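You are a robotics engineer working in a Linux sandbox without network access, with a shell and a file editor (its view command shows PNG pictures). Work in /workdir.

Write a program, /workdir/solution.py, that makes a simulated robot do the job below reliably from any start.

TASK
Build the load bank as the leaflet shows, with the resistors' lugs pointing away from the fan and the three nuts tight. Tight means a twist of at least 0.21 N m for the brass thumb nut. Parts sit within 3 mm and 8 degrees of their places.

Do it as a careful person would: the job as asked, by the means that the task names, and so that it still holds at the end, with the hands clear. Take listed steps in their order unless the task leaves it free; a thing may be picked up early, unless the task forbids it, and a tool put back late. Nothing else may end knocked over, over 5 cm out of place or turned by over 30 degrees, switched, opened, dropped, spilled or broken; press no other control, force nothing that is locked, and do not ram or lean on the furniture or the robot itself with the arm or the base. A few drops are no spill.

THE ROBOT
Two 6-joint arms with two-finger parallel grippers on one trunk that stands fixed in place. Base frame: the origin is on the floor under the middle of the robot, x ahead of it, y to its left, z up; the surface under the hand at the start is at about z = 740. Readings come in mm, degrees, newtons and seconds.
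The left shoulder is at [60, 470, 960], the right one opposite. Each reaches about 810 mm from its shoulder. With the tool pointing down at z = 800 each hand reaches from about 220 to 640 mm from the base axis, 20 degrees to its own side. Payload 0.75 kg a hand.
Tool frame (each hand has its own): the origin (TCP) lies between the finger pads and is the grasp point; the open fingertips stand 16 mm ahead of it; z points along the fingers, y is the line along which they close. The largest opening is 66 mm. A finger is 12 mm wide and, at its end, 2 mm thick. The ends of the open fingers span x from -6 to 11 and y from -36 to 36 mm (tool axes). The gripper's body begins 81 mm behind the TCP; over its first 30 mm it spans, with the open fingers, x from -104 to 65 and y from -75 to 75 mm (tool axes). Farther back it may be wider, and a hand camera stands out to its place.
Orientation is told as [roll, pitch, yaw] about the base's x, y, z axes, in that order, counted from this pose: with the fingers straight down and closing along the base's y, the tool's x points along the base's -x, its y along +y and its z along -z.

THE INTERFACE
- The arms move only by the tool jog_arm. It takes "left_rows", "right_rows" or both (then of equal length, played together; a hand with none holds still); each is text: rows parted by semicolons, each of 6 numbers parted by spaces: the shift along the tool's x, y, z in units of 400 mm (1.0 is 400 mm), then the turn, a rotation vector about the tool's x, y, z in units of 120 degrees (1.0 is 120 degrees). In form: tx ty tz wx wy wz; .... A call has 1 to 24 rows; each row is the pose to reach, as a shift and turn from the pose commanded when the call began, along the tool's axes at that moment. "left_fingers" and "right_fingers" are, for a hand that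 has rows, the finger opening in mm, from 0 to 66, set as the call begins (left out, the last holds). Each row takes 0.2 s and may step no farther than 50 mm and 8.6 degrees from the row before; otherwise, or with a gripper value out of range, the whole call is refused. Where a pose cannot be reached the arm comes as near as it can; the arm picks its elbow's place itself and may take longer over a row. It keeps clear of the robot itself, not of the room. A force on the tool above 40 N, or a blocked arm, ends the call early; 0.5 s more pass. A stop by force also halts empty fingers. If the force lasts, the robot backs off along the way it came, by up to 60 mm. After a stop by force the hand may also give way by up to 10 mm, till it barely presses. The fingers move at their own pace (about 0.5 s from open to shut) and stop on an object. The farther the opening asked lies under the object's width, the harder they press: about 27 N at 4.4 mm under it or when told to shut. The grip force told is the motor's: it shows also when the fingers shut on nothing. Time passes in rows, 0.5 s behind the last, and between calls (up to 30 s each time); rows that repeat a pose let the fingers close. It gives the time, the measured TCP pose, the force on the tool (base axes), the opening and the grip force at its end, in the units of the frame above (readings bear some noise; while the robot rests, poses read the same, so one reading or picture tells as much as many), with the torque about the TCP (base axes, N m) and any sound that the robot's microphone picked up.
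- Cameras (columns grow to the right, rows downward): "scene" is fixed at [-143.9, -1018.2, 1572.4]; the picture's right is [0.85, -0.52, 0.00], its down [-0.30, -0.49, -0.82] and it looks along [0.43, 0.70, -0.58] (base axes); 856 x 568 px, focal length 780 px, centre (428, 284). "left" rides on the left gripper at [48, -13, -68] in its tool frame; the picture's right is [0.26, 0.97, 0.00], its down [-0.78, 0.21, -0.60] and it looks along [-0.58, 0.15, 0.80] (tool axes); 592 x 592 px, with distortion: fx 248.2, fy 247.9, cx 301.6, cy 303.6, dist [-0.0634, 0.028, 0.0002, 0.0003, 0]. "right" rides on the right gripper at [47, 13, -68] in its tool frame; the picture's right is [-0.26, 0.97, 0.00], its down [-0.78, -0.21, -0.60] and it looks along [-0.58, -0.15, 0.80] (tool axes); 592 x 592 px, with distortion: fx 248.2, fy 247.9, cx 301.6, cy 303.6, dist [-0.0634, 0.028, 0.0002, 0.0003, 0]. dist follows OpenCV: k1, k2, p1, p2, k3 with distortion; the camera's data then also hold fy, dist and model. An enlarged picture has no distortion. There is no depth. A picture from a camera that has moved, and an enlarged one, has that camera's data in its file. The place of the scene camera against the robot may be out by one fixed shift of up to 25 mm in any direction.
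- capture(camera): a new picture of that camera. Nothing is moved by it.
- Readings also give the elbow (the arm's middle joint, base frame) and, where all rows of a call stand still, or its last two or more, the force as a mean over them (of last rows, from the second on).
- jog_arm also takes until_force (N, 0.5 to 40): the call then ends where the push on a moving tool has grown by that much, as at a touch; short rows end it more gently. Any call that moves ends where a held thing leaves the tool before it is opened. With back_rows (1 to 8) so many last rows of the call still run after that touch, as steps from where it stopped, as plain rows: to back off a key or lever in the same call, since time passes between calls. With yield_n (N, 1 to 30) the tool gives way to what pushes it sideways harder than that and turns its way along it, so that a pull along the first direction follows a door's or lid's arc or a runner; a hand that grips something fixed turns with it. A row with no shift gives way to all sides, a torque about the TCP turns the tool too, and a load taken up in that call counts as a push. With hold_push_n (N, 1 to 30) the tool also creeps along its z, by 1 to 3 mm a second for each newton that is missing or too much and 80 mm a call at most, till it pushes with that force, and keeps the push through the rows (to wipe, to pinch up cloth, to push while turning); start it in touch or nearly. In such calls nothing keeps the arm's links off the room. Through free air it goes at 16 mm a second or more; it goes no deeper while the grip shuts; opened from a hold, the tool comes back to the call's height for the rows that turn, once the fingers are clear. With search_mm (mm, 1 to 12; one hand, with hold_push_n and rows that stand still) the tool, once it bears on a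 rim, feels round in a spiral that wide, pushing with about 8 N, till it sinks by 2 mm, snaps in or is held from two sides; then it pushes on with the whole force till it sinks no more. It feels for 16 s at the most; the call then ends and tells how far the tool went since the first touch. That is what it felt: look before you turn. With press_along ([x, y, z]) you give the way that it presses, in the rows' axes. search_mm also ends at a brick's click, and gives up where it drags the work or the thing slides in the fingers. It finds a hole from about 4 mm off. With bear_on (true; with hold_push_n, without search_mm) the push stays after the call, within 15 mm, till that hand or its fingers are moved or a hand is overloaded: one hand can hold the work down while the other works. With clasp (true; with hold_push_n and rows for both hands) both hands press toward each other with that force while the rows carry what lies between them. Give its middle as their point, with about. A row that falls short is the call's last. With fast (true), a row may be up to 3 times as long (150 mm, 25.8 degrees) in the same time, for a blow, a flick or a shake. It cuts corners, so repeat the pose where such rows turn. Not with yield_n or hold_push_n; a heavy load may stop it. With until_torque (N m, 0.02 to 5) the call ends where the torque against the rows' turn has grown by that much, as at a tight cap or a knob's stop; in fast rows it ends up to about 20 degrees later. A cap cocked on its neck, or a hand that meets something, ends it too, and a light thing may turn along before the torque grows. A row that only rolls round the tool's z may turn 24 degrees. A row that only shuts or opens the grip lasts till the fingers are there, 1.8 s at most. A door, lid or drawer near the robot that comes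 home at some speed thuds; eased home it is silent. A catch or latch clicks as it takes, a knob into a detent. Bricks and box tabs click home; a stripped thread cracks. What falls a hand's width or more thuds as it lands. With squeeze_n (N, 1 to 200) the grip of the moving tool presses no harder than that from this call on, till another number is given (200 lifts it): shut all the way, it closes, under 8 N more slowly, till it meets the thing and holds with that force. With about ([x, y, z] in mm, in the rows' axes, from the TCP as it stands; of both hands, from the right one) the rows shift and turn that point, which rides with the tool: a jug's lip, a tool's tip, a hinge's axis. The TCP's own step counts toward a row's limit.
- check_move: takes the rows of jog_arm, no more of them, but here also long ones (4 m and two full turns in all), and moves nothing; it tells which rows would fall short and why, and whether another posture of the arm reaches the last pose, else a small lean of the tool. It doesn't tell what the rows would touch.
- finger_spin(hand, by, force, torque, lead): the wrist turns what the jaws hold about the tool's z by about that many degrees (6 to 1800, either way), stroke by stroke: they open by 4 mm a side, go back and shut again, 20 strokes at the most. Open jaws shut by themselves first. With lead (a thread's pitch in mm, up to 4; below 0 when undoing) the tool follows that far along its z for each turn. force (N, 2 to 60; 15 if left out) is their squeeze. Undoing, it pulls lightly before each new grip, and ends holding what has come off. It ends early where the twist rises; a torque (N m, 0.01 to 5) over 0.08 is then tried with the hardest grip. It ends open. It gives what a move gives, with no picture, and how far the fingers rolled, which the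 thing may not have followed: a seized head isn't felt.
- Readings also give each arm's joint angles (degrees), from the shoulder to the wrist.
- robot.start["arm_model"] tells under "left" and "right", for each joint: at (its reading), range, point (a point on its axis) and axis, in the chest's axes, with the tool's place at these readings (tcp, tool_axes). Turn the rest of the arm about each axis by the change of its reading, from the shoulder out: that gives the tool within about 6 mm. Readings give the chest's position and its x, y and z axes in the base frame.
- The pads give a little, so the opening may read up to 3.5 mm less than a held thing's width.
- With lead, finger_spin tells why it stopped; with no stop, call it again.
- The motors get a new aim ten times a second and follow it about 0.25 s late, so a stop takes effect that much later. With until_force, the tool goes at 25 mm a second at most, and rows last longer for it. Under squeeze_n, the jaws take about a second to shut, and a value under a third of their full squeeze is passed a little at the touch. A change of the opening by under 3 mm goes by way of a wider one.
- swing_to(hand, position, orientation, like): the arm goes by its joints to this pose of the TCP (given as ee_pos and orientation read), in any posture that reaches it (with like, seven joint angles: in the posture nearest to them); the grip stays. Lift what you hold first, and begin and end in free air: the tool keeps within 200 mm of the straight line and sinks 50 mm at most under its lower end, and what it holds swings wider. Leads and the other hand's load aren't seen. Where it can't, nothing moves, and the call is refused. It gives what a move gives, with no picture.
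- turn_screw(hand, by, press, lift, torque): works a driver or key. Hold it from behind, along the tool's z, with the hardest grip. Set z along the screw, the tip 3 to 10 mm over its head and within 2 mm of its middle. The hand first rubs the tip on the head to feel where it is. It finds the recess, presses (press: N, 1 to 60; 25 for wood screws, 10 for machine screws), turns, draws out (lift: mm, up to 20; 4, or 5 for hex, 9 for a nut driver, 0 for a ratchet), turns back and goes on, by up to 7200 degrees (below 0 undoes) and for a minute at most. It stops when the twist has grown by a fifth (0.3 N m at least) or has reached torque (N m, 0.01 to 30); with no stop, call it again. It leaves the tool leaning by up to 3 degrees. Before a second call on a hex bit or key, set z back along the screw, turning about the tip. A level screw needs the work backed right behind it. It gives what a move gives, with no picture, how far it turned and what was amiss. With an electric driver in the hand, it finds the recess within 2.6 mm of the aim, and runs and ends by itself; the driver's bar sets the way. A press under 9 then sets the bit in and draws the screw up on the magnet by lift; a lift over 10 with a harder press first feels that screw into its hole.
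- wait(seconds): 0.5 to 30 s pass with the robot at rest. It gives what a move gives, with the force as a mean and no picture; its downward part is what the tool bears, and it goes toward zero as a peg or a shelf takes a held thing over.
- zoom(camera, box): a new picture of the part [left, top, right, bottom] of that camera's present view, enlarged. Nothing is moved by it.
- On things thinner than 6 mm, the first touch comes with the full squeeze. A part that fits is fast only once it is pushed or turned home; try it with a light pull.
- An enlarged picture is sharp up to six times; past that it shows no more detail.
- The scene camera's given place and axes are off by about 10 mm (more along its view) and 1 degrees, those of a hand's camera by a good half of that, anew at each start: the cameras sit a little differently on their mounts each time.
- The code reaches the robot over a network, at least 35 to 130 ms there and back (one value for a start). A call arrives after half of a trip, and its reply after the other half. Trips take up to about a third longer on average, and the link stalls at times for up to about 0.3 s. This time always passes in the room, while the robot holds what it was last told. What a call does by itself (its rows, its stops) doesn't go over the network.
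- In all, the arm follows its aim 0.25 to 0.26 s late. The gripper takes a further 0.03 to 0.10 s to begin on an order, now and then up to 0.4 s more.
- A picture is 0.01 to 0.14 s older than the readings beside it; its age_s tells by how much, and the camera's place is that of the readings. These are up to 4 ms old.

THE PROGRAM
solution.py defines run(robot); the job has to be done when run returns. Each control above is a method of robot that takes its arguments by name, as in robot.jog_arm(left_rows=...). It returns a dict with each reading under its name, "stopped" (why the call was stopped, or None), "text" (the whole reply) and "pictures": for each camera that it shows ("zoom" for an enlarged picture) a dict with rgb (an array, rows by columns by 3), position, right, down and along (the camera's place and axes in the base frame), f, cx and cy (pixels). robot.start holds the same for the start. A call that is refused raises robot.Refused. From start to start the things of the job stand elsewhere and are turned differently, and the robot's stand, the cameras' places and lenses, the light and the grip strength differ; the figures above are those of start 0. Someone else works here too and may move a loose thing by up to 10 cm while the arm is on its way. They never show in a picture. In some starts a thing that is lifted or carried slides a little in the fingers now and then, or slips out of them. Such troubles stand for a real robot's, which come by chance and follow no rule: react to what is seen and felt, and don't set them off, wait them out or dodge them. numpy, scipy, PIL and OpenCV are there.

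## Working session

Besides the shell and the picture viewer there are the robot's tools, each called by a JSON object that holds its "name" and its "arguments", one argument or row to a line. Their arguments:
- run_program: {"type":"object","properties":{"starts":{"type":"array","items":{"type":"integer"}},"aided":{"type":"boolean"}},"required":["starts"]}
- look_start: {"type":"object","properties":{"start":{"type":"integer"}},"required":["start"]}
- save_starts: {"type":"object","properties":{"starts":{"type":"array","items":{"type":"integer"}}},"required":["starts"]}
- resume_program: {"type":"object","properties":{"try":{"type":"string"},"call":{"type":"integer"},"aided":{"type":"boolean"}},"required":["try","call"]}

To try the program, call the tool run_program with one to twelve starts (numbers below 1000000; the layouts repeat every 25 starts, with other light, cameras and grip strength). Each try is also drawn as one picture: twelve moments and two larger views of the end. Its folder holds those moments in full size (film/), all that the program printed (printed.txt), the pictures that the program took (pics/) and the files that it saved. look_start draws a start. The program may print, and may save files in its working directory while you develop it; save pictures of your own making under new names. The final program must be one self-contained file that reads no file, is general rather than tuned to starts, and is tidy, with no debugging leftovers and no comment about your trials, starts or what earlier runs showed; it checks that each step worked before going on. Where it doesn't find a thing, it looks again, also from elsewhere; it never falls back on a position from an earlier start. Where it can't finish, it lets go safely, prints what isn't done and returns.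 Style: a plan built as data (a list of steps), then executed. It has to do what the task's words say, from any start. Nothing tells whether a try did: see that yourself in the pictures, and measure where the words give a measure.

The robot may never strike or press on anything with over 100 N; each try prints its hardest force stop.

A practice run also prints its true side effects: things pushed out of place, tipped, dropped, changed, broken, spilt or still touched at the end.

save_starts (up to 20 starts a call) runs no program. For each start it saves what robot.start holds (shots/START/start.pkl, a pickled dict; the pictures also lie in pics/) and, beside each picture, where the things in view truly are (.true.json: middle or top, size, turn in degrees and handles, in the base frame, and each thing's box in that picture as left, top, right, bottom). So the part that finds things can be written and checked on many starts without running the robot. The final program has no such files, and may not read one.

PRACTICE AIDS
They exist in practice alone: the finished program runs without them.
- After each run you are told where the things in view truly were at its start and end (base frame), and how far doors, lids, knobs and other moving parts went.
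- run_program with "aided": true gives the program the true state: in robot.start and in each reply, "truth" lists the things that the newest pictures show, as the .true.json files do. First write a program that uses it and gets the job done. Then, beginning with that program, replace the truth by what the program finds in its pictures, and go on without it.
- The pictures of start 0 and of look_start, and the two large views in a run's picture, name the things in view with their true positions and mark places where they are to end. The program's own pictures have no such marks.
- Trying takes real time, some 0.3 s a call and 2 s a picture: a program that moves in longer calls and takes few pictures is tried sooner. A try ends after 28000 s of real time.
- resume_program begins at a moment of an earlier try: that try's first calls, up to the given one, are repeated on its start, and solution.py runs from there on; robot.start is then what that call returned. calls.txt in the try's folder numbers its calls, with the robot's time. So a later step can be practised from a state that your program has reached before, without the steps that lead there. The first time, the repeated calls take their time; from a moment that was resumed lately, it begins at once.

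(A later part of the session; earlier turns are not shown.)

{"name": "run_program", "arguments": {
  "starts": [0,1,2,3,4,6,7,8,9,10,11,12],
  "aided": true
}}

```text
start 0: the program ran to its end; ended at 1211 s after 891 calls; force stops 1, the hardest at 40 N; side effects: none; picture: runs/019_start0/film.png
truly, at the start (base frame, mm): ceramic bush middle [409.0, 192.0, 756.0], turned 115.0 degrees; ceramic bush middle [395.0, -370.0, 758.0], turned 180.0 degrees; green resistor middle [641.0, -122.0, 793.0], turned -34.0 degrees; ceramic bush middle [387.0, 127.0, 756.0], turned 71.0 degrees; ceramic bush middle [395.0, -430.0, 758.0], turned 180.0 degrees; brown resistor middle [440.0, -326.0, 793.0], turned 95.0 degrees; ceramic bush middle [305.0, -14.0, 748.0], turned -118.0 degrees; ceramic bush middle [395.0, -490.0, 758.0], turned 180.0 degrees; black resistor middle [509.0, 53.0, 793.0], turned 82.0 degrees; red tie bar middle [595.0, 60.0, 763.0], turned -90.0 degrees; cooling fan middle [540.0, -499.0, 778.0], turned 136.0 degrees; brass thumb nut middle [323.0, -145.0, 755.0], turned -117.0 degrees; brass thumb nut middle [312.0, -209.0, 751.0], turned -108.0 degrees; brass thumb nut middle [649.0, -323.0, 755.0], turned -18.0 degrees; load bank kit board middle [495.0, -190.0, 750.0], turned -90.0 degrees; load bank base middle [520.0, -190.0, 818.0], turned -90.0 degrees
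truly, at the end (base frame, mm): ceramic bush middle [495.0, -255.0, 766.0], turned 154.0 degrees; ceramic bush middle [495.0, -190.0, 859.0], turned 180.0 degrees; green resistor middle [488.0, -125.0, 813.0], turned -91.0 degrees; ceramic bush middle [494.0, -190.0, 766.0], turned -4.0 degrees; brown resistor middle [488.0, -189.0, 813.0], turned -90.0 degrees; ceramic bush middle [494.0, -125.0, 766.0], turned 93.0 degrees; ceramic bush middle [495.0, -255.0, 859.0], turned 180.0 degrees; black resistor middle [489.0, -255.0, 813.0], turned -89.0 degrees; red tie bar middle [496.0, -191.0, 871.0], turned -90.0 degrees; cooling fan middle [561.0, -190.0, 788.0], turned 90.0 degrees; brass thumb nut middle [495.0, -125.0, 881.0], turned -137.0 degrees; brass thumb nut middle [495.0, -255.0, 881.0], turned 14.0 degrees; brass thumb nut middle [495.0, -190.0, 881.0], turned -11.0 degrees
tie bar over the rods: stopped (left hand): the force on the tool passed its limit at 40 N (t; looking again
The load bank is built and its nuts are tight.
steps [75, 111, 157, 195, 281, 324, 363, 450, 489, 528, 559, 629, 806, 999] legs 20 events [(578, 'stopped (left |')] nuts [0.32, 0.33, 0.32]

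start 1: the program ran to its end; ended at 703 s after 459 calls; force stops 0; side effects: none; picture: runs/019_start1/film.png
truly, at the start (base frame, mm): ceramic bush middle [302.0, -48.0, 748.0], turned -77.0 degrees; ceramic bush middle [395.0, -270.0, 758.0], turned 180.0 degrees; green resistor middle [467.0, 264.0, 793.0], turned -54.0 degrees; ceramic bush middle [402.0, 65.0, 756.0], turned 110.0 degrees; ceramic bush middle [395.0, -330.0, 758.0], turned 180.0 degrees; brown resistor middle [563.0, -403.0, 793.0], turned 140.0 degrees; ceramic bush middle [387.0, 298.0, 756.0], turned 150.0 degrees; ceramic bush middle [395.0, -390.0, 758.0], turned 180.0 degrees; black resistor middle [495.0, 71.0, 793.0], turned -50.0 degrees; red tie bar middle [595.0, 160.0, 763.0], turned -90.0 degrees; cooling fan middle [619.0, -67.0, 778.0], turned -93.0 degrees; brass thumb nut middle [377.0, -173.0, 755.0], turned -168.0 degrees; brass thumb nut middle [300.0, -266.0, 747.0], turned -29.0 degrees; brass thumb nut middle [472.0, -261.0, 755.0], turned -101.0 degrees; load bank kit board middle [495.0, -90.0, 750.0], turned -90.0 degrees; load bank base middle [520.0, -90.0, 818.0], turned -90.0 degrees
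truly, at the end (base frame, mm): ceramic bush middle [495.0, -25.0, 766.0], turned 103.0 degrees; ceramic bush middle [395.0, -270.0, 758.0], turned 180.0 degrees; green resistor middle [520.0, 349.0, 753.0], turned 107.0 degrees; ceramic bush middle [402.0, 65.0, 756.0], turned 110.0 degrees; ceramic bush middle [395.0, -330.0, 758.0], turned 180.0 degrees; brown resistor middle [563.0, -403.0, 793.0], turned 140.0 degrees; ceramic bush middle [495.0, -90.0, 766.0], turned 45.0 degrees; ceramic bush middle [495.0, -156.0, 766.0], turned 38.0 degrees; black resistor middle [495.0, 71.0, 793.0], turned -50.0 degrees; red tie bar middle [595.0, 160.0, 763.0], turned -90.0 degrees; cooling fan middle [561.0, -90.0, 788.0], turned -90.0 degrees; brass thumb nut middle [377.0, -173.0, 755.0], turned -168.0 degrees; brass thumb nut middle [300.0, -266.0, 747.0], turned -29.0 degrees; brass thumb nut middle [472.0, -261.0, 755.0], turned -101.0 degrees; load bank kit board middle [495.0, -90.0, 750.0], turned -90.0 degrees; load bank base middle [520.0, -90.0, 818.0], turned -90.0 degrees
Giving up: no resistor can be found and brought to its place
Not done: green resistor on the left rod; brown resistor on the middle rod; black resistor on the right rod; upper bush on the left rod; upper bush on the middle rod; upper bush on the right rod; tie bar over the rods; nut tight on the left rod; nut tight on the middle rod; nut tight on the right rod
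steps [103, 137, 190, 236, 649] legs 7 events [] nuts []

start 2: the program ran to its end; ended at 457 s after 321 calls; force stops 1, the hardest at 40 N; side effects: none; picture: runs/019_start2/film.png
truly, at the start (base frame, mm): ceramic bush middle [304.0, -83.0, 748.0], turned -160.0 degrees; ceramic bush middle [395.0, -170.0, 758.0], turned 180.0 degrees; green resistor middle [655.0, 73.0, 793.0], turned -18.0 degrees; ceramic bush middle [327.0, 330.0, 756.0], turned -129.0 degrees; ceramic bush middle [395.0, -230.0, 758.0], turned 180.0 degrees; brown resistor middle [444.0, -268.0, 793.0], turned 8.0 degrees; ceramic bush middle [656.0, 292.0, 756.0], turned 36.0 degrees; ceramic bush middle [395.0, -290.0, 758.0], turned 180.0 degrees; black resistor middle [336.0, 263.0, 793.0], turned 83.0 degrees; red tie bar middle [595.0, 260.0, 763.0], turned -90.0 degrees; cooling fan middle [549.0, -254.0, 778.0], turned -90.0 degrees; brass thumb nut middle [402.0, 26.0, 755.0], turned -174.0 degrees; brass thumb nut middle [502.0, -139.0, 755.0], turned -12.0 degrees; brass thumb nut middle [313.0, 31.0, 752.0], turned 78.0 degrees; load bank kit board middle [495.0, 10.0, 750.0], turned -90.0 degrees; load bank base middle [520.0, 10.0, 818.0], turned -90.0 degrees
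truly, at the end (base frame, mm): ceramic bush middle [495.0, 10.0, 766.0], turned 35.0 degrees; ceramic bush middle [395.0, -170.0, 758.0], turned 180.0 degrees; green resistor middle [681.0, 72.0, 754.0], turned 3.0 degrees; ceramic bush middle [495.0, -55.0, 766.0], turned -9.0 degrees; ceramic bush middle [395.0, -230.0, 758.0], turned -180.0 degrees; brown resistor middle [444.0, -269.0, 793.0], turned 8.0 degrees; ceramic bush middle [495.0, 76.0, 766.0], turned -42.0 degrees; ceramic bush middle [395.0, -290.0, 758.0], turned -180.0 degrees; black resistor middle [336.0, 263.0, 793.0], turned 83.0 degrees; red tie bar middle [595.0, 260.0, 763.0], turned -90.0 degrees; cooling fan middle [561.0, -9.0, 799.0], turned -90.0 degrees; brass thumb nut middle [402.0, 26.0, 755.0], turned -174.0 degrees; brass thumb nut middle [502.0, -139.0, 755.0], turned -12.0 degrees; brass thumb nut middle [313.0, 31.0, 751.0], turned 79.0 degrees
green resistor on the left rod: stopped in row 6 (left hand): the force on the tool passed its limit a; looking again
Giving up: no resistor can be found and brought to its place
Not done: green resistor on the left rod; brown resistor on the middle rod; black resistor on the right rod; upper bush on the left rod; upper bush on the middle rod; upper bush on the right rod; tie bar over the rods; nut tight on the left rod; nut tight on the middle rod; nut tight on the right rod
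steps [69, 105, 152, 205, 256] legs 6 events [(433, 'stopped in row|')] nuts []

start 3: the program ran to its end; ended at 1663 s after 1282 calls; force stops 9, the hardest at 60 N; side effects: bank low1 broken; picture: runs/019_start3/film.png
truly, at the start (base frame, mm): ceramic bush middle [596.0, -52.0, 756.0], turned -128.0 degrees; ceramic bush middle [345.0, -220.0, 758.0], turned 180.0 degrees; green resistor middle [403.0, 127.0, 793.0], turned -33.0 degrees; ceramic bush middle [423.0, 322.0, 756.0], turned 122.0 degrees; ceramic bush middle [345.0, -280.0, 758.0], turned 180.0 degrees; brown resistor middle [313.0, -431.0, 793.0], turned 6.0 degrees; ceramic bush middle [497.0, 150.0, 756.0], turned 179.0 degrees; ceramic bush middle [345.0, -340.0, 758.0], turned 180.0 degrees; black resistor middle [605.0, 77.0, 793.0], turned 145.0 degrees; red tie bar middle [545.0, 210.0, 763.0], turned -90.0 degrees; cooling fan middle [599.0, -217.0, 778.0], turned -63.0 degrees; brass thumb nut middle [293.0, 46.0, 755.0], turned -26.0 degrees; brass thumb nut middle [608.0, 143.0, 755.0], turned -62.0 degrees; brass thumb nut middle [287.0, -306.0, 755.0], turned -177.0 degrees; load bank kit board middle [445.0, -40.0, 750.0], turned -90.0 degrees; load bank base middle [470.0, -40.0, 818.0], turned -90.0 degrees
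truly, at the end (base frame, mm): ceramic bush middle [373.0, 65.0, 771.0], turned 5.0 degrees; ceramic bush middle [346.0, -221.0, 758.0], turned 180.0 degrees; green resistor middle [404.0, 52.0, 778.0], turned -38.0 degrees; ceramic bush middle [-4761.0, -9352.0, -59997.0], turned -54.0 degrees; ceramic bush middle [328.0, 111.0, 771.0], turned -106.0 degrees; brown resistor middle [312.0, -431.0, 793.0], turned 6.0 degrees; ceramic bush middle [418.0, 18.0, 772.0], turned 47.0 degrees; ceramic bush middle [345.0, -341.0, 758.0], turned 180.0 degrees; black resistor middle [606.0, 75.0, 793.0], turned 144.0 degrees; red tie bar middle [549.0, 208.0, 763.0], turned -90.0 degrees; cooling fan middle [324.0, 18.0, 788.0], turned 134.0 degrees; brass thumb nut middle [101.0, 181.0, 53.0], turned -45.0 degrees; brass thumb nut middle [610.0, 141.0, 755.0], turned -62.0 degrees; brass thumb nut middle [287.0, -307.0, 755.0], turned -178.0 degrees
fan in its pocket: the fan slipped out of the fingers; looking again
fan in its pocket: stopped in row 1 (right hand): the held thing left the tool; the comma; looking again
fan in its pocket: the fan slipped out of the fingers; looking again
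lower bush on the left rod: the bush slipped out of the fingers; looking again
lower bush on the left rod: stopped in row 6 (left hand): the force on the tool passed its limit a; looking again
lower bush on the left rod: stopped in row 6 (left hand): the force on the tool passed its limit a; looking again
lower bush on the left rod: stopped (left hand): the force on the tool passed its limit at 40 N (t; looking again
lower bush on the left rod: stopped (left hand): the force on the tool passed its limit at 42 N (t; looking again
green resistor on the left rod: stopped (left hand): the force on the tool passed its limit at 56 N (t; looking again
green resistor on the left rod: stopped in row 6 (left hand): the force on the tool passed its limit a; looking again
green resistor on the left rod: stopped in row 23 (left hand): the force on the tool passed its limit ; looking again
Giving up: no resistor can be found and brought to its place
Not done: green resistor on the left rod; brown resistor on the middle rod; black resistor on the right rod; upper bush on the left rod; upper bush on the middle rod; upper bush on the right rod; tie bar over the rods; nut tight on the left rod; nut tight on the middle rod; nut tight on the right rod
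steps [68, 207, 810, 856, 1255] legs 16 events [(90, 'stopped in row|'), (125, 'stopped in row|'), (385, 'stopped in row|heard: crash'), (464, 'stopped in row|'), (466, 'stopped (left |'), (585, 'stopped in row|'), (586, 'stopped (left |'), (745, 'stopped (left |')] nuts []

start 4: the program ran to its end; ended at 537 s after 414 calls; force stops 0; side effects: none; picture: runs/019_start4/film.png
truly, at the start (base frame, mm): ceramic bush middle [541.0, 121.0, 756.0], turned -152.0 degrees; ceramic bush middle [395.0, -370.0, 758.0], turned 180.0 degrees; green resistor middle [526.0, 42.0, 793.0], turned 167.0 degrees; ceramic bush middle [353.0, -75.0, 756.0], turned -168.0 degrees; ceramic bush middle [395.0, -430.0, 758.0], turned 180.0 degrees; brown resistor middle [322.0, -411.0, 793.0], turned -148.0 degrees; ceramic bush middle [439.0, 10.0, 756.0], turned -3.0 degrees; ceramic bush middle [395.0, -490.0, 758.0], turned 180.0 degrees; black resistor middle [350.0, 164.0, 793.0], turned 13.0 degrees; red tie bar middle [595.0, 60.0, 763.0], turned -90.0 degrees; cooling fan middle [641.0, -454.0, 778.0], turned 112.0 degrees; brass thumb nut middle [310.0, -249.0, 751.0], turned 52.0 degrees; brass thumb nut middle [351.0, -172.0, 755.0], turned 152.0 degrees; brass thumb nut middle [525.0, -487.0, 755.0], turned 64.0 degrees; load bank kit board middle [495.0, -190.0, 750.0], turned -90.0 degrees; load bank base middle [520.0, -190.0, 818.0], turned -90.0 degrees
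truly, at the end (base frame, mm): ceramic bush middle [495.0, -255.0, 766.0], turned -77.0 degrees; ceramic bush middle [395.0, -370.0, 758.0], turned 180.0 degrees; green resistor middle [586.0, 39.0, 780.0], turned 93.0 degrees; ceramic bush middle [495.0, -190.0, 766.0], turned -168.0 degrees; ceramic bush middle [395.0, -430.0, 758.0], turned 180.0 degrees; brown resistor middle [322.0, -411.0, 793.0], turned -148.0 degrees; ceramic bush middle [495.0, -125.0, 766.0], turned -78.0 degrees; ceramic bush middle [395.0, -490.0, 758.0], turned 180.0 degrees; black resistor middle [350.0, 164.0, 793.0], turned 13.0 degrees; red tie bar middle [595.0, 60.0, 763.0], turned -90.0 degrees; cooling fan middle [561.0, -190.0, 788.0], turned -90.0 degrees; brass thumb nut middle [309.0, -249.0, 751.0], turned 52.0 degrees; brass thumb nut middle [351.0, -172.0, 755.0], turned 152.0 degrees; brass thumb nut middle [525.0, -487.0, 755.0], turned 64.0 degrees
^^^^^^^^^^^^^^^^
  File "solution.py", line 1726, in notice
    board = board_colour(picture, plan_grid(BOARD_X, BOARD_Y, 0, 4))
  File "solution.py", line 614, in board_colour
    colours = log_colours(picture, points[visible(picture, points)])
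  File "solution.py", line 609, in log_colours
    return np.log(sample(picture.rgb, picture.project(points)) + 4.0)
                  ~~~~~~^^^^^^^^^^^^^^^^^^^^^^^^^^^^^^^^^^^^^^
  File "solution.py", line 486, in sample
    values = cv2.remap(image, rows, None, interpolation, borderMode=cv2.BORDER_REPLICATE)
cv2.error: OpenCV(4.12.0) /io/opencv/modules/imgproc/src/imgwarp.cpp:1703: error: (-215:Assertion failed) !_map1.empty() in function 'remap'


steps [63, 99, 140, 177, 253] legs 7 events [] nuts []

start 6: the program ran to its end; ended at 658 s after 447 calls; force stops 1, the hardest at 40 N; side effects: none; picture: runs/019_start6/film.png
truly, at the start (base frame, mm): ceramic bush middle [643.0, 100.0, 756.0], turned -2.0 degrees; ceramic bush middle [395.0, -320.0, 758.0], turned 180.0 degrees; green resistor middle [630.0, -119.0, 793.0], turned 108.0 degrees; ceramic bush middle [301.0, 166.0, 748.0], turned 158.0 degrees; ceramic bush middle [395.0, -380.0, 758.0], turned 180.0 degrees; brown resistor middle [480.0, -506.0, 793.0], turned -172.0 degrees; ceramic bush middle [392.0, -31.0, 756.0], turned -128.0 degrees; ceramic bush middle [395.0, -440.0, 758.0], turned 180.0 degrees; black resistor middle [428.0, 91.0, 793.0], turned 82.0 degrees; red tie bar middle [595.0, 110.0, 763.0], turned -90.0 degrees; cooling fan middle [587.0, -470.0, 778.0], turned 177.0 degrees; brass thumb nut middle [657.0, -188.0, 755.0], turned 128.0 degrees; brass thumb nut middle [299.0, -287.0, 754.0], turned 84.0 degrees; brass thumb nut middle [390.0, -118.0, 755.0], turned -70.0 degrees; load bank kit board middle [495.0, -140.0, 750.0], turned -90.0 degrees; load bank base middle [520.0, -140.0, 818.0], turned -90.0 degrees
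truly, at the end (base frame, mm): ceramic bush middle [643.0, 100.0, 756.0], turned -2.0 degrees; ceramic bush middle [494.0, -205.0, 766.0], turned 38.0 degrees; green resistor middle [489.0, -76.0, 813.0], turned -90.0 degrees; ceramic bush middle [495.0, -140.0, 766.0], turned 96.0 degrees; ceramic bush middle [495.0, -76.0, 859.0], turned -30.0 degrees; brown resistor middle [488.0, -141.0, 813.0], turned -89.0 degrees; ceramic bush middle [495.0, -76.0, 766.0], turned -114.0 degrees; ceramic bush middle [495.0, -140.0, 859.0], turned 105.0 degrees; black resistor middle [488.0, -205.0, 813.0], turned -90.0 degrees; red tie bar middle [598.0, 110.0, 763.0], turned -105.0 degrees; cooling fan middle [561.0, -140.0, 788.0], turned -90.0 degrees; brass thumb nut middle [657.0, -188.0, 755.0], turned 128.0 degrees; brass thumb nut middle [299.0, -287.0, 754.0], turned 84.0 degrees; brass thumb nut middle [390.0, -118.0, 755.0], turned -70.0 degrees
upper bush on the right rod: stopped (left hand): the force on the tool passed its limit at 40 N (t; looking again
Giving up: no bush can be found and brought to its place
Not done: upper bush on the right rod; tie bar over the rods; nut tight on the left rod; nut tight on the middle rod; nut tight on the right rod
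steps [68, 107, 160, 206, 285, 372, 427, 511, 560, 607] legs 14 events [(627, 'stopped (left |')] nuts []

start 7: the program ran to its end; ended at 664 s after 444 calls; force stops 1, the hardest at 40 N; side effects: none; picture: runs/019_start7/film.png
truly, at the start (base frame, mm): ceramic bush middle [332.0, -97.0, 756.0], turned 36.0 degrees; ceramic bush middle [395.0, -270.0, 758.0], turned 180.0 degrees; green resistor middle [643.0, -25.0, 793.0], turned -28.0 degrees; ceramic bush middle [309.0, 185.0, 753.0], turned 132.0 degrees; ceramic bush middle [395.0, -330.0, 758.0], turned 180.0 degrees; brown resistor middle [405.0, -15.0, 793.0], turned 142.0 degrees; ceramic bush middle [527.0, 94.0, 756.0], turned 58.0 degrees; ceramic bush middle [395.0, -390.0, 758.0], turned 180.0 degrees; black resistor middle [448.0, 49.0, 793.0], turned -86.0 degrees; red tie bar middle [595.0, 160.0, 763.0], turned -90.0 degrees; cooling fan middle [478.0, -400.0, 778.0], turned 134.0 degrees; brass thumb nut middle [609.0, -246.0, 755.0], turned 93.0 degrees; brass thumb nut middle [399.0, -123.0, 755.0], turned 29.0 degrees; brass thumb nut middle [322.0, -380.0, 755.0], turned -79.0 degrees; load bank kit board middle [495.0, -90.0, 750.0], turned -90.0 degrees; load bank base middle [520.0, -90.0, 818.0], turned -90.0 degrees
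truly, at the end (base frame, mm): ceramic bush middle [504.0, -29.0, 766.0], turned 94.0 degrees; ceramic bush middle [400.0, -272.0, 758.0], turned 179.0 degrees; green resistor middle [652.0, -31.0, 793.0], turned -29.0 degrees; ceramic bush middle [399.0, -332.0, 758.0], turned 179.0 degrees; brown resistor middle [413.0, 38.0, 761.0], turned -113.0 degrees; ceramic bush middle [388.0, 5.0, 756.0], turned -102.0 degrees; ceramic bush middle [398.0, -392.0, 758.0], turned 179.0 degrees; black resistor middle [454.0, 109.0, 762.0], turned 178.0 degrees; red tie bar middle [607.0, 155.0, 763.0], turned -91.0 degrees; cooling fan middle [569.0, -95.0, 788.0], turned 89.0 degrees; brass thumb nut middle [614.0, -251.0, 755.0], turned 92.0 degrees; brass thumb nut middle [406.0, -125.0, 755.0], turned 28.0 degrees; brass thumb nut middle [325.0, -380.0, 755.0], turned -80.0 degrees; load bank kit board middle [503.0, -94.0, 750.0], turned -91.0 degrees; load bank base middle [528.0, -94.0, 818.0], turned -91.0 degrees
lower bush on the middle rod: stopped (left hand): the force on the tool passed its limit at 40 N (t; looking again
^^^^^^^^^^^^^^^^
  File "solution.py", line 1726, in notice
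    board = board_colour(picture, plan_grid(BOARD_X, BOARD_Y, 0, 4))
  File "solution.py", line 614, in board_colour
    colours = log_colours(picture, points[visible(picture, points)])
  File "solution.py", line 609, in log_colours
    return np.log(sample(picture.rgb, picture.project(points)) + 4.0)
                  ~~~~~~^^^^^^^^^^^^^^^^^^^^^^^^^^^^^^^^^^^^^^
  File "solution.py", line 486, in sample
    values = cv2.remap(image, rows, None, interpolation, borderMode=cv2.BORDER_REPLICATE)
cv2.error: OpenCV(4.12.0) /io/opencv/modules/imgproc/src/imgwarp.cpp:1703: error: (-215:Assertion failed) !_map1.empty() in function 'remap'


steps [67, 113, 157] legs 7 events [(188, 'None|heard: th|heard: thud'), (460, 'stopped (left |'), (546, 'None|heard: th|heard: thud')] nuts []

start 8: the program ran to its end; ended at 859 s after 627 calls; force stops 2, the hardest at 50 N; side effects: bank black on the floor; bank low2 broken; picture: runs/019_start8/film.png
truly, at the start (base frame, mm): ceramic bush middle [516.0, 169.0, 756.0], turned -32.0 degrees; ceramic bush middle [395.0, -370.0, 758.0], turned 180.0 degrees; green resistor middle [400.0, 141.0, 793.0], turned -98.0 degrees; ceramic bush middle [659.0, -140.0, 756.0], turned 27.0 degrees; ceramic bush middle [395.0, -430.0, 758.0], turned 180.0 degrees; brown resistor middle [566.0, -452.0, 793.0], turned -61.0 degrees; ceramic bush middle [458.0, 120.0, 756.0], turned 46.0 degrees; ceramic bush middle [395.0, -490.0, 758.0], turned 180.0 degrees; black resistor middle [333.0, 45.0, 793.0], turned -65.0 degrees; red tie bar middle [595.0, 60.0, 763.0], turned -90.0 degrees; cooling fan middle [378.0, -295.0, 778.0], turned -152.0 degrees; brass thumb nut middle [422.0, -58.0, 755.0], turned 78.0 degrees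; brass thumb nut middle [411.0, 15.0, 755.0], turned 78.0 degrees; brass thumb nut middle [668.0, -69.0, 755.0], turned -100.0 degrees; load bank kit board middle [495.0, -190.0, 750.0], turned -90.0 degrees; load bank base middle [520.0, -190.0, 818.0], turned -90.0 degrees
truly, at the end (base frame, mm): ceramic bush middle [495.0, -190.0, 766.0], turned -101.0 degrees; ceramic bush middle [395.0, -370.0, 758.0], turned 180.0 degrees; green resistor middle [322.0, 127.0, 760.0], turned -9.0 degrees; ceramic bush middle [495.0, -125.0, 766.0], turned -3.0 degrees; ceramic bush middle [395.0, -430.0, 758.0], turned 180.0 degrees; brown resistor middle [566.0, -452.0, 793.0], turned -61.0 degrees; ceramic bush middle [-7712.0, -9496.0, -60000.0], turned -94.0 degrees; ceramic bush middle [395.0, -490.0, 758.0], turned 180.0 degrees; red tie bar middle [595.0, 60.0, 763.0], turned -90.0 degrees; cooling fan middle [561.0, -190.0, 788.0], turned -90.0 degrees; brass thumb nut middle [422.0, -58.0, 755.0], turned 78.0 degrees; brass thumb nut middle [411.0, 15.0, 755.0], turned 78.0 degrees; brass thumb nut middle [668.0, -69.0, 755.0], turned -100.0 degrees
lower bush on the middle rod: stopped (left hand): the force on the tool passed its limit at 40 N (t; looking again
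lower bush on the right rod: stopped (left hand): the force on the tool passed its limit at 50 N (t; looking again
^^^^^^^^^^^^^^^^
  File "solution.py", line 1726, in notice
    board = board_colour(picture, plan_grid(BOARD_X, BOARD_Y, 0, 4))
  File "solution.py", line 614, in board_colour
    colours = log_colours(picture, points[visible(picture, points)])
  File "solution.py", line 609, in log_colours
    return np.log(sample(picture.rgb, picture.project(points)) + 4.0)
                  ~~~~~~^^^^^^^^^^^^^^^^^^^^^^^^^^^^^^^^^^^^^^
  File "solution.py", line 486, in sample
    values = cv2.remap(image, rows, None, interpolation, borderMode=cv2.BORDER_REPLICATE)
cv2.error: OpenCV(4.12.0) /io/opencv/modules/imgproc/src/imgwarp.cpp:1703: error: (-215:Assertion failed) !_map1.empty() in function 'remap'


steps [71, 115, 170, 300] legs 15 events [(215, 'stopped (left |'), (323, 'None|heard: th|heard: thud, thud'), (327, 'stopped (left |'), (851, 'None|heard: cr|heard: crash, thud')] nuts []

start 9: the program ran to its end; ended at 2700 s after 2297 calls; force stops 0; side effects: none; picture: runs/019_start9/film.png
truly, at the start (base frame, mm): ceramic bush middle [390.0, -23.0, 756.0], turned 63.0 degrees; ceramic bush middle [395.0, -320.0, 758.0], turned 180.0 degrees; green resistor middle [665.0, 109.0, 793.0], turned 2.0 degrees; ceramic bush middle [305.0, -226.0, 752.0], turned 22.0 degrees; ceramic bush middle [395.0, -380.0, 758.0], turned 180.0 degrees; brown resistor middle [389.0, -521.0, 793.0], turned 151.0 degrees; ceramic bush middle [452.0, 232.0, 756.0], turned 96.0 degrees; ceramic bush middle [395.0, -440.0, 758.0], turned 180.0 degrees; black resistor middle [389.0, 120.0, 793.0], turned 28.0 degrees; red tie bar middle [595.0,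 110.0, 763.0], turned -90.0 degrees; cooling fan middle [635.0, -232.0, 778.0], turned 107.0 degrees; brass thumb nut middle [339.0, 212.0, 755.0], turned -76.0 degrees; brass thumb nut middle [314.0, -11.0, 752.0], turned 99.0 degrees; brass thumb nut middle [499.0, -466.0, 755.0], turned -34.0 degrees; load bank kit board middle [495.0, -140.0, 750.0], turned -90.0 degrees; load bank base middle [520.0, -140.0, 818.0], turned -90.0 degrees
truly, at the end (base frame, mm): ceramic bush middle [510.0, -152.0, 766.0], turned 59.0 degrees; ceramic bush middle [523.0, -216.0, 766.0], turned 42.0 degrees; green resistor middle [491.0, -91.0, 813.0], turned -78.0 degrees; ceramic bush middle [497.0, -90.0, 766.0], turned -157.0 degrees; brown resistor middle [505.0, -154.0, 813.0], turned -77.0 degrees; black resistor middle [517.0, -217.0, 813.0], turned -80.0 degrees; red tie bar middle [510.0, -152.0, 875.0], turned 101.0 degrees; cooling fan middle [575.0, -139.0, 788.0], turned 102.0 degrees; brass thumb nut middle [340.0, 212.0, 755.0], turned -76.0 degrees; brass thumb nut middle [510.0, -153.0, 886.0], turned 161.0 degrees; brass thumb nut middle [497.0, -89.0, 882.0], turned -162.0 degrees
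nut tight on the middle rod: the nut cannot be made out; looking again
nut tight on the middle rod: the nut cannot be made out; looking again
nut tight on the middle rod: the nut cannot be made out; looking again
nut tight on the middle rod: the nut cannot be made out; looking again
nut tight on the middle rod: the nut cannot be made out; looking again
nut tight on the middle rod: the nut cannot be made out; looking again
nut tight on the middle rod: the nut cannot be made out; looking again
nut tight on the middle rod: the nut cannot be made out; looking again
nut tight on the middle rod: the nut cannot be made out; looking again
nut tight on the middle rod: the nut cannot be made out; looking again
Giving up: it did not work out in many tries
Not done: nut tight on the middle rod; nut tight on the right rod
steps [67, 152, 200, 242, 329, 438, 489, 537, 587, 634, 731, 991, 1140] legs 22 events [] nuts [0.34, 0.0, 0.0]

start 10: the program ran to its end; ended at 1008 s after 797 calls; force stops 1, the hardest at 40 N; side effects: none; picture: runs/019_start10/film.png
truly, at the start (base frame, mm): ceramic bush middle [306.0, -41.0, 753.0], turned 61.0 degrees; ceramic bush middle [395.0, -170.0, 758.0], turned 180.0 degrees; green resistor middle [361.0, 48.0, 793.0], turned -38.0 degrees; ceramic bush middle [666.0, 284.0, 756.0], turned -12.0 degrees; ceramic bush middle [395.0, -230.0, 758.0], turned 180.0 degrees; brown resistor middle [330.0, -342.0, 793.0], turned -100.0 degrees; ceramic bush middle [308.0, 358.0, 753.0], turned -153.0 degrees; ceramic bush middle [395.0, -290.0, 758.0], turned 180.0 degrees; black resistor middle [502.0, 374.0, 793.0], turned 56.0 degrees; red tie bar middle [595.0, 260.0, 763.0], turned -90.0 degrees; cooling fan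 middle [547.0, -318.0, 778.0], turned 66.0 degrees; brass thumb nut middle [651.0, -85.0, 755.0], turned -131.0 degrees; brass thumb nut middle [347.0, -106.0, 755.0], turned -178.0 degrees; brass thumb nut middle [344.0, 112.0, 755.0], turned 12.0 degrees; load bank kit board middle [495.0, 10.0, 750.0], turned -90.0 degrees; load bank base middle [520.0, 10.0, 818.0], turned -90.0 degrees
truly, at the end (base frame, mm): ceramic bush middle [450.0, -7.0, 766.0], turned -62.0 degrees; ceramic bush middle [451.0, -7.0, 859.0], turned -29.0 degrees; green resistor middle [412.0, 51.0, 813.0], turned -108.0 degrees; ceramic bush middle [418.0, 50.0, 766.0], turned -8.0 degrees; ceramic bush middle [484.0, -63.0, 859.0], turned -29.0 degrees; brown resistor middle [444.0, -10.0, 813.0], turned -59.0 degrees; ceramic bush middle [483.0, -63.0, 766.0], turned 19.0 degrees; ceramic bush middle [418.0, 50.0, 859.0], turned -89.0 degrees; black resistor middle [477.0, -66.0, 813.0], turned -60.0 degrees; red tie bar middle [560.0, 117.0, 757.0], turned -160.0 degrees; cooling fan middle [508.0, 22.0, 794.0], turned 120.0 degrees; brass thumb nut middle [651.0, -85.0, 755.0], turned -131.0 degrees; brass thumb nut middle [347.0, -106.0, 755.0], turned -178.0 degrees; brass thumb nut middle [344.0, 112.0, 755.0], turned 12.0 degrees
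tie bar over the rods: stopped (left hand): the force on the tool passed its limit at 40 N (t; looking again
Giving up: no tie bar can be found and brought to its place
Not done: tie bar over the rods; nut tight on the left rod; nut tight on the middle rod; nut tight on the right rod
steps [73, 119, 170, 221, 274, 313, 374, 459, 504, 556, 590] legs 20 events [(609, 'stopped (left |')] nuts []

start 11: the program ran to its end; ended at 380 s after 278 calls; force stops 0; side effects: none; picture: runs/019_start11/film.png
truly, at the start (base frame, mm): ceramic bush middle [320.0, 148.0, 756.0], turned 100.0 degrees; ceramic bush middle [345.0, -270.0, 758.0], turned 180.0 degrees; green resistor middle [349.0, -174.0, 793.0], turned -30.0 degrees; ceramic bush middle [263.0, -94.0, 754.0], turned 69.0 degrees; ceramic bush middle [345.0, -330.0, 758.0], turned 180.0 degrees; brown resistor middle [588.0, -164.0, 793.0], turned -44.0 degrees; ceramic bush middle [429.0, 247.0, 756.0], turned 115.0 degrees; ceramic bush middle [345.0, -390.0, 758.0], turned 180.0 degrees; black resistor middle [267.0, 357.0, 753.0], turned -176.0 degrees; red tie bar middle [545.0, 160.0, 763.0], turned -90.0 degrees; cooling fan middle [347.0, -96.0, 778.0], turned 139.0 degrees; brass thumb nut middle [293.0, 50.0, 755.0], turned -8.0 degrees; brass thumb nut middle [263.0, 108.0, 752.0], turned 69.0 degrees; brass thumb nut middle [275.0, 2.0, 755.0], turned 166.0 degrees; load bank kit board middle [445.0, -90.0, 750.0], turned -90.0 degrees; load bank base middle [470.0, -90.0, 818.0], turned -90.0 degrees
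truly, at the end (base frame, mm): ceramic bush middle [445.0, -90.0, 766.0], turned 55.0 degrees; ceramic bush middle [345.0, -270.0, 758.0], turned 180.0 degrees; green resistor middle [438.0, -26.0, 813.0], turned -91.0 degrees; ceramic bush middle [445.0, -26.0, 766.0], turned -111.0 degrees; ceramic bush middle [345.0, -330.0, 758.0], turned 180.0 degrees; brown resistor middle [439.0, -90.0, 813.0], turned -91.0 degrees; ceramic bush middle [445.0, -155.0, 766.0], turned -110.0 degrees; ceramic bush middle [345.0, -390.0, 758.0], turned 180.0 degrees; red tie bar middle [545.0, 160.0, 763.0], turned -90.0 degrees; cooling fan middle [511.0, -90.0, 788.0], turned -90.0 degrees
Giving up: no resistor can be found and brought to its place
Not done: black resistor on the right rod; upper bush on the left rod; upper bush on the middle rod; upper bush on the right rod; tie bar over the rods; nut tight on the left rod; nut tight on the middle rod; nut tight on the right rod
steps [66, 102, 148, 183, 266, 337, 375] legs 7 events [] nuts []

start 12: the program ran to its end; ended at 5962 s after 5028 calls; force stops 25, the hardest at 64 N; side effects: none; picture: runs/019_start12/film.png
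truly, at the start (base frame, mm): ceramic bush middle [383.0, 179.0, 756.0], turned 179.0 degrees; ceramic bush middle [345.0, -270.0, 758.0], turned -180.0 degrees; green resistor middle [439.0, 61.0, 793.0], turned 98.0 degrees; ceramic bush middle [326.0, 262.0, 756.0], turned 111.0 degrees; ceramic bush middle [345.0, -330.0, 758.0], turned -180.0 degrees; brown resistor middle [298.0, -22.0, 793.0], turned 20.0 degrees; ceramic bush middle [278.0, -88.0, 756.0], turned -121.0 degrees; ceramic bush middle [345.0, -390.0, 758.0], turned -180.0 degrees; black resistor middle [296.0, 148.0, 793.0], turned -173.0 degrees; red tie bar middle [545.0, 160.0, 763.0], turned -90.0 degrees; cooling fan middle [606.0, -160.0, 778.0], turned -102.0 degrees; brass thumb nut middle [387.0, 267.0, 755.0], turned -143.0 degrees; brass thumb nut middle [391.0, 127.0, 755.0], turned -74.0 degrees; brass thumb nut middle [274.0, 82.0, 755.0], turned 142.0 degrees; load bank kit board middle [445.0, -90.0, 750.0], turned -90.0 degrees; load bank base middle [470.0, -90.0, 818.0], turned -90.0 degrees
truly, at the end (base frame, mm): ceramic bush middle [448.0, -153.0, 766.0], turned -151.0 degrees; ceramic bush middle [447.0, -88.0, 859.0], turned 17.0 degrees; green resistor middle [437.0, -25.0, 813.0], turned -89.0 degrees; ceramic bush middle [446.0, -88.0, 766.0], turned -76.0 degrees; brown resistor middle [440.0, -88.0, 813.0], turned -88.0 degrees; ceramic bush middle [444.0, -24.0, 766.0], turned 104.0 degrees; ceramic bush middle [448.0, -153.0, 859.0], turned -103.0 degrees; black resistor middle [442.0, -154.0, 813.0], turned -82.0 degrees; red tie bar middle [447.0, -88.0, 871.0], turned -88.0 degrees; cooling fan middle [512.0, -87.0, 788.0], turned -89.0 degrees; brass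 thumb nut middle [448.0, -153.0, 881.0], turned -136.0 degrees; brass thumb nut middle [446.0, -88.0, 881.0], turned -104.0 degrees; brass thumb nut middle [444.0, -23.0, 881.0], turned 95.0 degrees
lower bush on the left rod: stopped (left hand): the force on the tool passed its limit at 48 N (t; looking again
lower bush on the left rod: stopped in row 1 (left hand): the force on the tool passed its limit a; looking again
lower bush on the left rod: stopped in row 2 (left hand): the force on the tool passed its limit a; looking again
lower bush on the middle rod: stopped (left hand): the force on the tool passed its limit at 47 N (t; looking again
lower bush on the middle rod: stopped (left hand): the force on the tool passed its limit at 60 N (t; looking again
lower bush on the middle rod: stopped (left hand): the force on the tool passed its limit at 57 N (t; looking again
lower bush on the middle rod: stopped (left hand): the force on the tool passed its limit at 43 N (t; looking again
lower bush on the middle rod: stopped (left hand): the force on the tool passed its limit at 56 N (t; looking again
nut tight on the right rod: stopped (left hand): the force on the tool passed its limit at 42 N (t; looking again
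nut tight on the right rod: stopped (left hand): the force on the tool passed its limit at 64 N (t; looking again
nut tight on the right rod: stopped (left hand): the force on the tool passed its limit at 47 N (t; looking again
nut tight on the right rod: stopped (left hand): the force on the tool passed its limit at 44 N (t; looking again
nut tight on the right rod: the nut slipped out of the fingers; looking again
nut tight on the right rod: stopped (left hand): the force on the tool passed its limit at 41 N (t; looking again
nut tight on the right rod: stopped (left hand): the force on the tool passed its limit at 46 N (t; looking again
Giving up: it did not work out in many tries
Not done: nut tight on the right rod
steps [70, 105, 520, 733, 821, 903, 944, 993, 1037, 1075, 1107, 1160, 1354, 1585] legs 35 events [(125, 'stopped (left |'), (127, 'stopped (left |'), (151, 'stopped in row|'), (431, 'stopped in row|'), (552, 'stopped (left |'), (553, 'stopped (left |'), (566, 'stopped (left |'), (568, 'stopped (left |')] nuts [0.39, 0.36, 0.0, 0.0, 0.0, 0.0, 0.0, 0.0, 0.0]
```

```bash
cd /workdir; du -sh runs/019_start*/ | tr '\n' ' '; rm -rf runs/019_start*/pics; df -h /workdir | tail -1; cat dev/log.py dev/det.py dev/see.py dev/load.py
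```

```text
115M	runs/019_start0/ 102M	runs/019_start1/ 119M	runs/019_start10/ 56M	runs/019_start11/ 303M	runs/019_start12/ 83M	runs/019_start2/ 270M	runs/019_start3/ 109M	runs/019_start4/ 79M	runs/019_start6/ 95M	runs/019_start7/ 169M	runs/019_start8/ 180M	runs/019_start9/ /dev/vda        252G  2.4G   79G   3% /
exec(open('/workdir/dev/load.py').read())
def load(run): return pickle.load(open(glob.glob(f'/workdir/runs/{run}/log.pkl')[0],'rb'))
def r1(x): return ' '.join('%.1f'%v for v in np.ravel(x))
def brief(L,kinds=None,t0=0,t1=1e9):
    last=None
    for i,e in enumerate(L):
        k=e['kind']
        if (kinds and k not in kinds) or not t0<=e['t']<=t1 or (not kinds and k in('follow','trim','picture','travel','released','step')): continue
        if e['tag']!=last: print('##',e['tag']); last=e['tag']
        s='%d %.0f %s %s '%(i,e['t'],e['h'][0],k)
        if k in('sight','hold'):
            d=difference(e['fit'],e['guess'])
            if k=='hold': d=both(e['pose']).T@d
            s+='q%.2f '%e['quality']+r1(d)
        elif k=='register': s+='q%.2f n%d '%(e['quality'],e['count'])+r1(difference(e['fit']@e['pose'],e['pose']))
        elif k in('at grasp','lined up','descend'): s+=r1(difference(e['pose'],e['goal']))+' F'+str(np.round(e['F']))
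        elif k=='plunge': s+=r1(e['moved'])+' F'+str(np.round(e['F']))
        elif k=='leg': s+='%s c%.1f '%(e['name'],e['cost'])+str(place(e['pick']).round())+str(np.round(e['lean']))+(' seat' if e['seat'] else str(place(e['station'])))
        elif k=='shut': s+='w%.1f f%.1f'%(e['w'],e['force'])
        elif k=='spot': s+=str(e['spot'][:2])+(' %s %s tilt %.0f'%(e['name'],place(e['fit']).round(),angle_between(e['fit'][:3,2],Z)) if e['name'] else '')
        elif k in('stroke','pull'): s+=' '.join('%d'%(100*x) for x in e['twists'])+' off '+r1(e['off'])+' w%.1f'%e['w']+(' free %.2f'%e['free'] if 'free' in e else '')
        elif k in('follow','trim','picture','released'): s+=r1(place(e['pose']))+' F'+str(np.round(e['F']))+' w%.1f'%e['w']
        else: s+=' '.join('%s=%s'%(a,np.round(b,2) if not isinstance(b,(str,type(None))) else b) for a,b in e.items() if a not in('kind','tag','h','t','call','reading','command','mount','w','F','M','pose','frame','truth'))
        print(s)
if __name__=='__main__' and len(sys.argv)>1 and sys.argv[0].endswith('log.py'):
    brief(load(sys.argv[1]),sys.argv[2].split(',') if len(sys.argv)>2 and sys.argv[2] else None,*map(float,sys.argv[3:]))
# det.py RUN i0 i1 : every entry with joints, command lead and force
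exec(open('/workdir/dev/log.py').read().split("if __name__")[0])
L=load(sys.argv[1])
for i in range(int(sys.argv[2]),int(sys.argv[3])+1):
    e=L[i]
    if 'reading' not in e: print(i,e['kind'],e['what'][:60]); continue
    if e['kind'] in('picture','hold','sight'): continue
    q=joint_angles(e['h'],e['reading']); c=joint_angles(e['h'],e['command'])-q if e['command'] is not None else np.zeros(6)
    print(i,'%.0f'%e['t'],e['kind'][:8],'tip',r1(apply(e['pose'],GRIP)),'q',q.round(),'lead',r1(c),'F',np.round(e['F']),('step '+r1(e['step'])) if e['kind']=='trim' else '')
# see.py RUN idx... : the picture at or before each log index, with the fit of that entry
exec(open('/workdir/dev/log.py').read().split("if __name__")[0])
L=load(sys.argv[1]); ims=[]
for i in map(int,sys.argv[2:]):
    e=L[i]; j=max(k for k in range(i+1) if L[k]['kind']=='picture'); p=pic_of(L[j])
    items=[(KIT,e['fit'])] if e['kind']=='register' else [(KINDS[e['name']].shape,e['fit'])] if e.get('name') and e.get('fit') is not None else []
    ims.append(draw(p,items,'%d %s'%(i,e['kind'])))
tile(ims,min(4,len(ims)),450 if len(ims)>2 else 600)
import glob,pickle,sys,time
for f in sorted(glob.glob('/workdir/src/*.py')): exec(compile(open(f).read(),f,'exec'))
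np.set_printoptions(precision=2,suppress=True,linewidth=200)
def draw(pic,items,label=''):
    im=cv2.resize(pic.rgb,None,fx=2,fy=2,interpolation=cv2.INTER_CUBIC)
    for k,(shape,T) in enumerate(items):
        for u in pic.edges(shape,T)[1]: cv2.circle(im,(int((u[0]*2+.5)*16),int((u[1]*2+.5)*16)),36,[(255,0,0),(0,0,255),(255,0,255)][k%3],-1,cv2.LINE_AA,4)
    cv2.putText(im,label,(8,40),0,1.3,(255,255,0),3)
    return im
def tile(ims,cols,size,out='/workdir/pics/m.png'):
    ims=[cv2.resize(i,(size,size),interpolation=cv2.INTER_AREA) for i in ims]; ims+=[np.zeros_like(ims[0])]*(-len(ims)%cols)
    cv2.imwrite(out,np.vstack([np.hstack(ims[i:i+cols]) for i in range(0,len(ims),cols)])[...,::-1])
def given(d):
    U,_,V=np.linalg.svd(np.c_[d['right'],d['down'],d['along']]); T=shift(d['position']); T[:3,:3]=U@V; return T
def pic_of(e):
    d=dict(e['data']); d['rgb']=cv2.imdecode(np.frombuffer(d['jpg'],np.uint8),1) if d.get('jpg') else d['rgb']
    p=Picture(d,e['pose']@e['mount']); p.blockers=[(fingers(e['w']),e['pose'],1.5)]; return p
```

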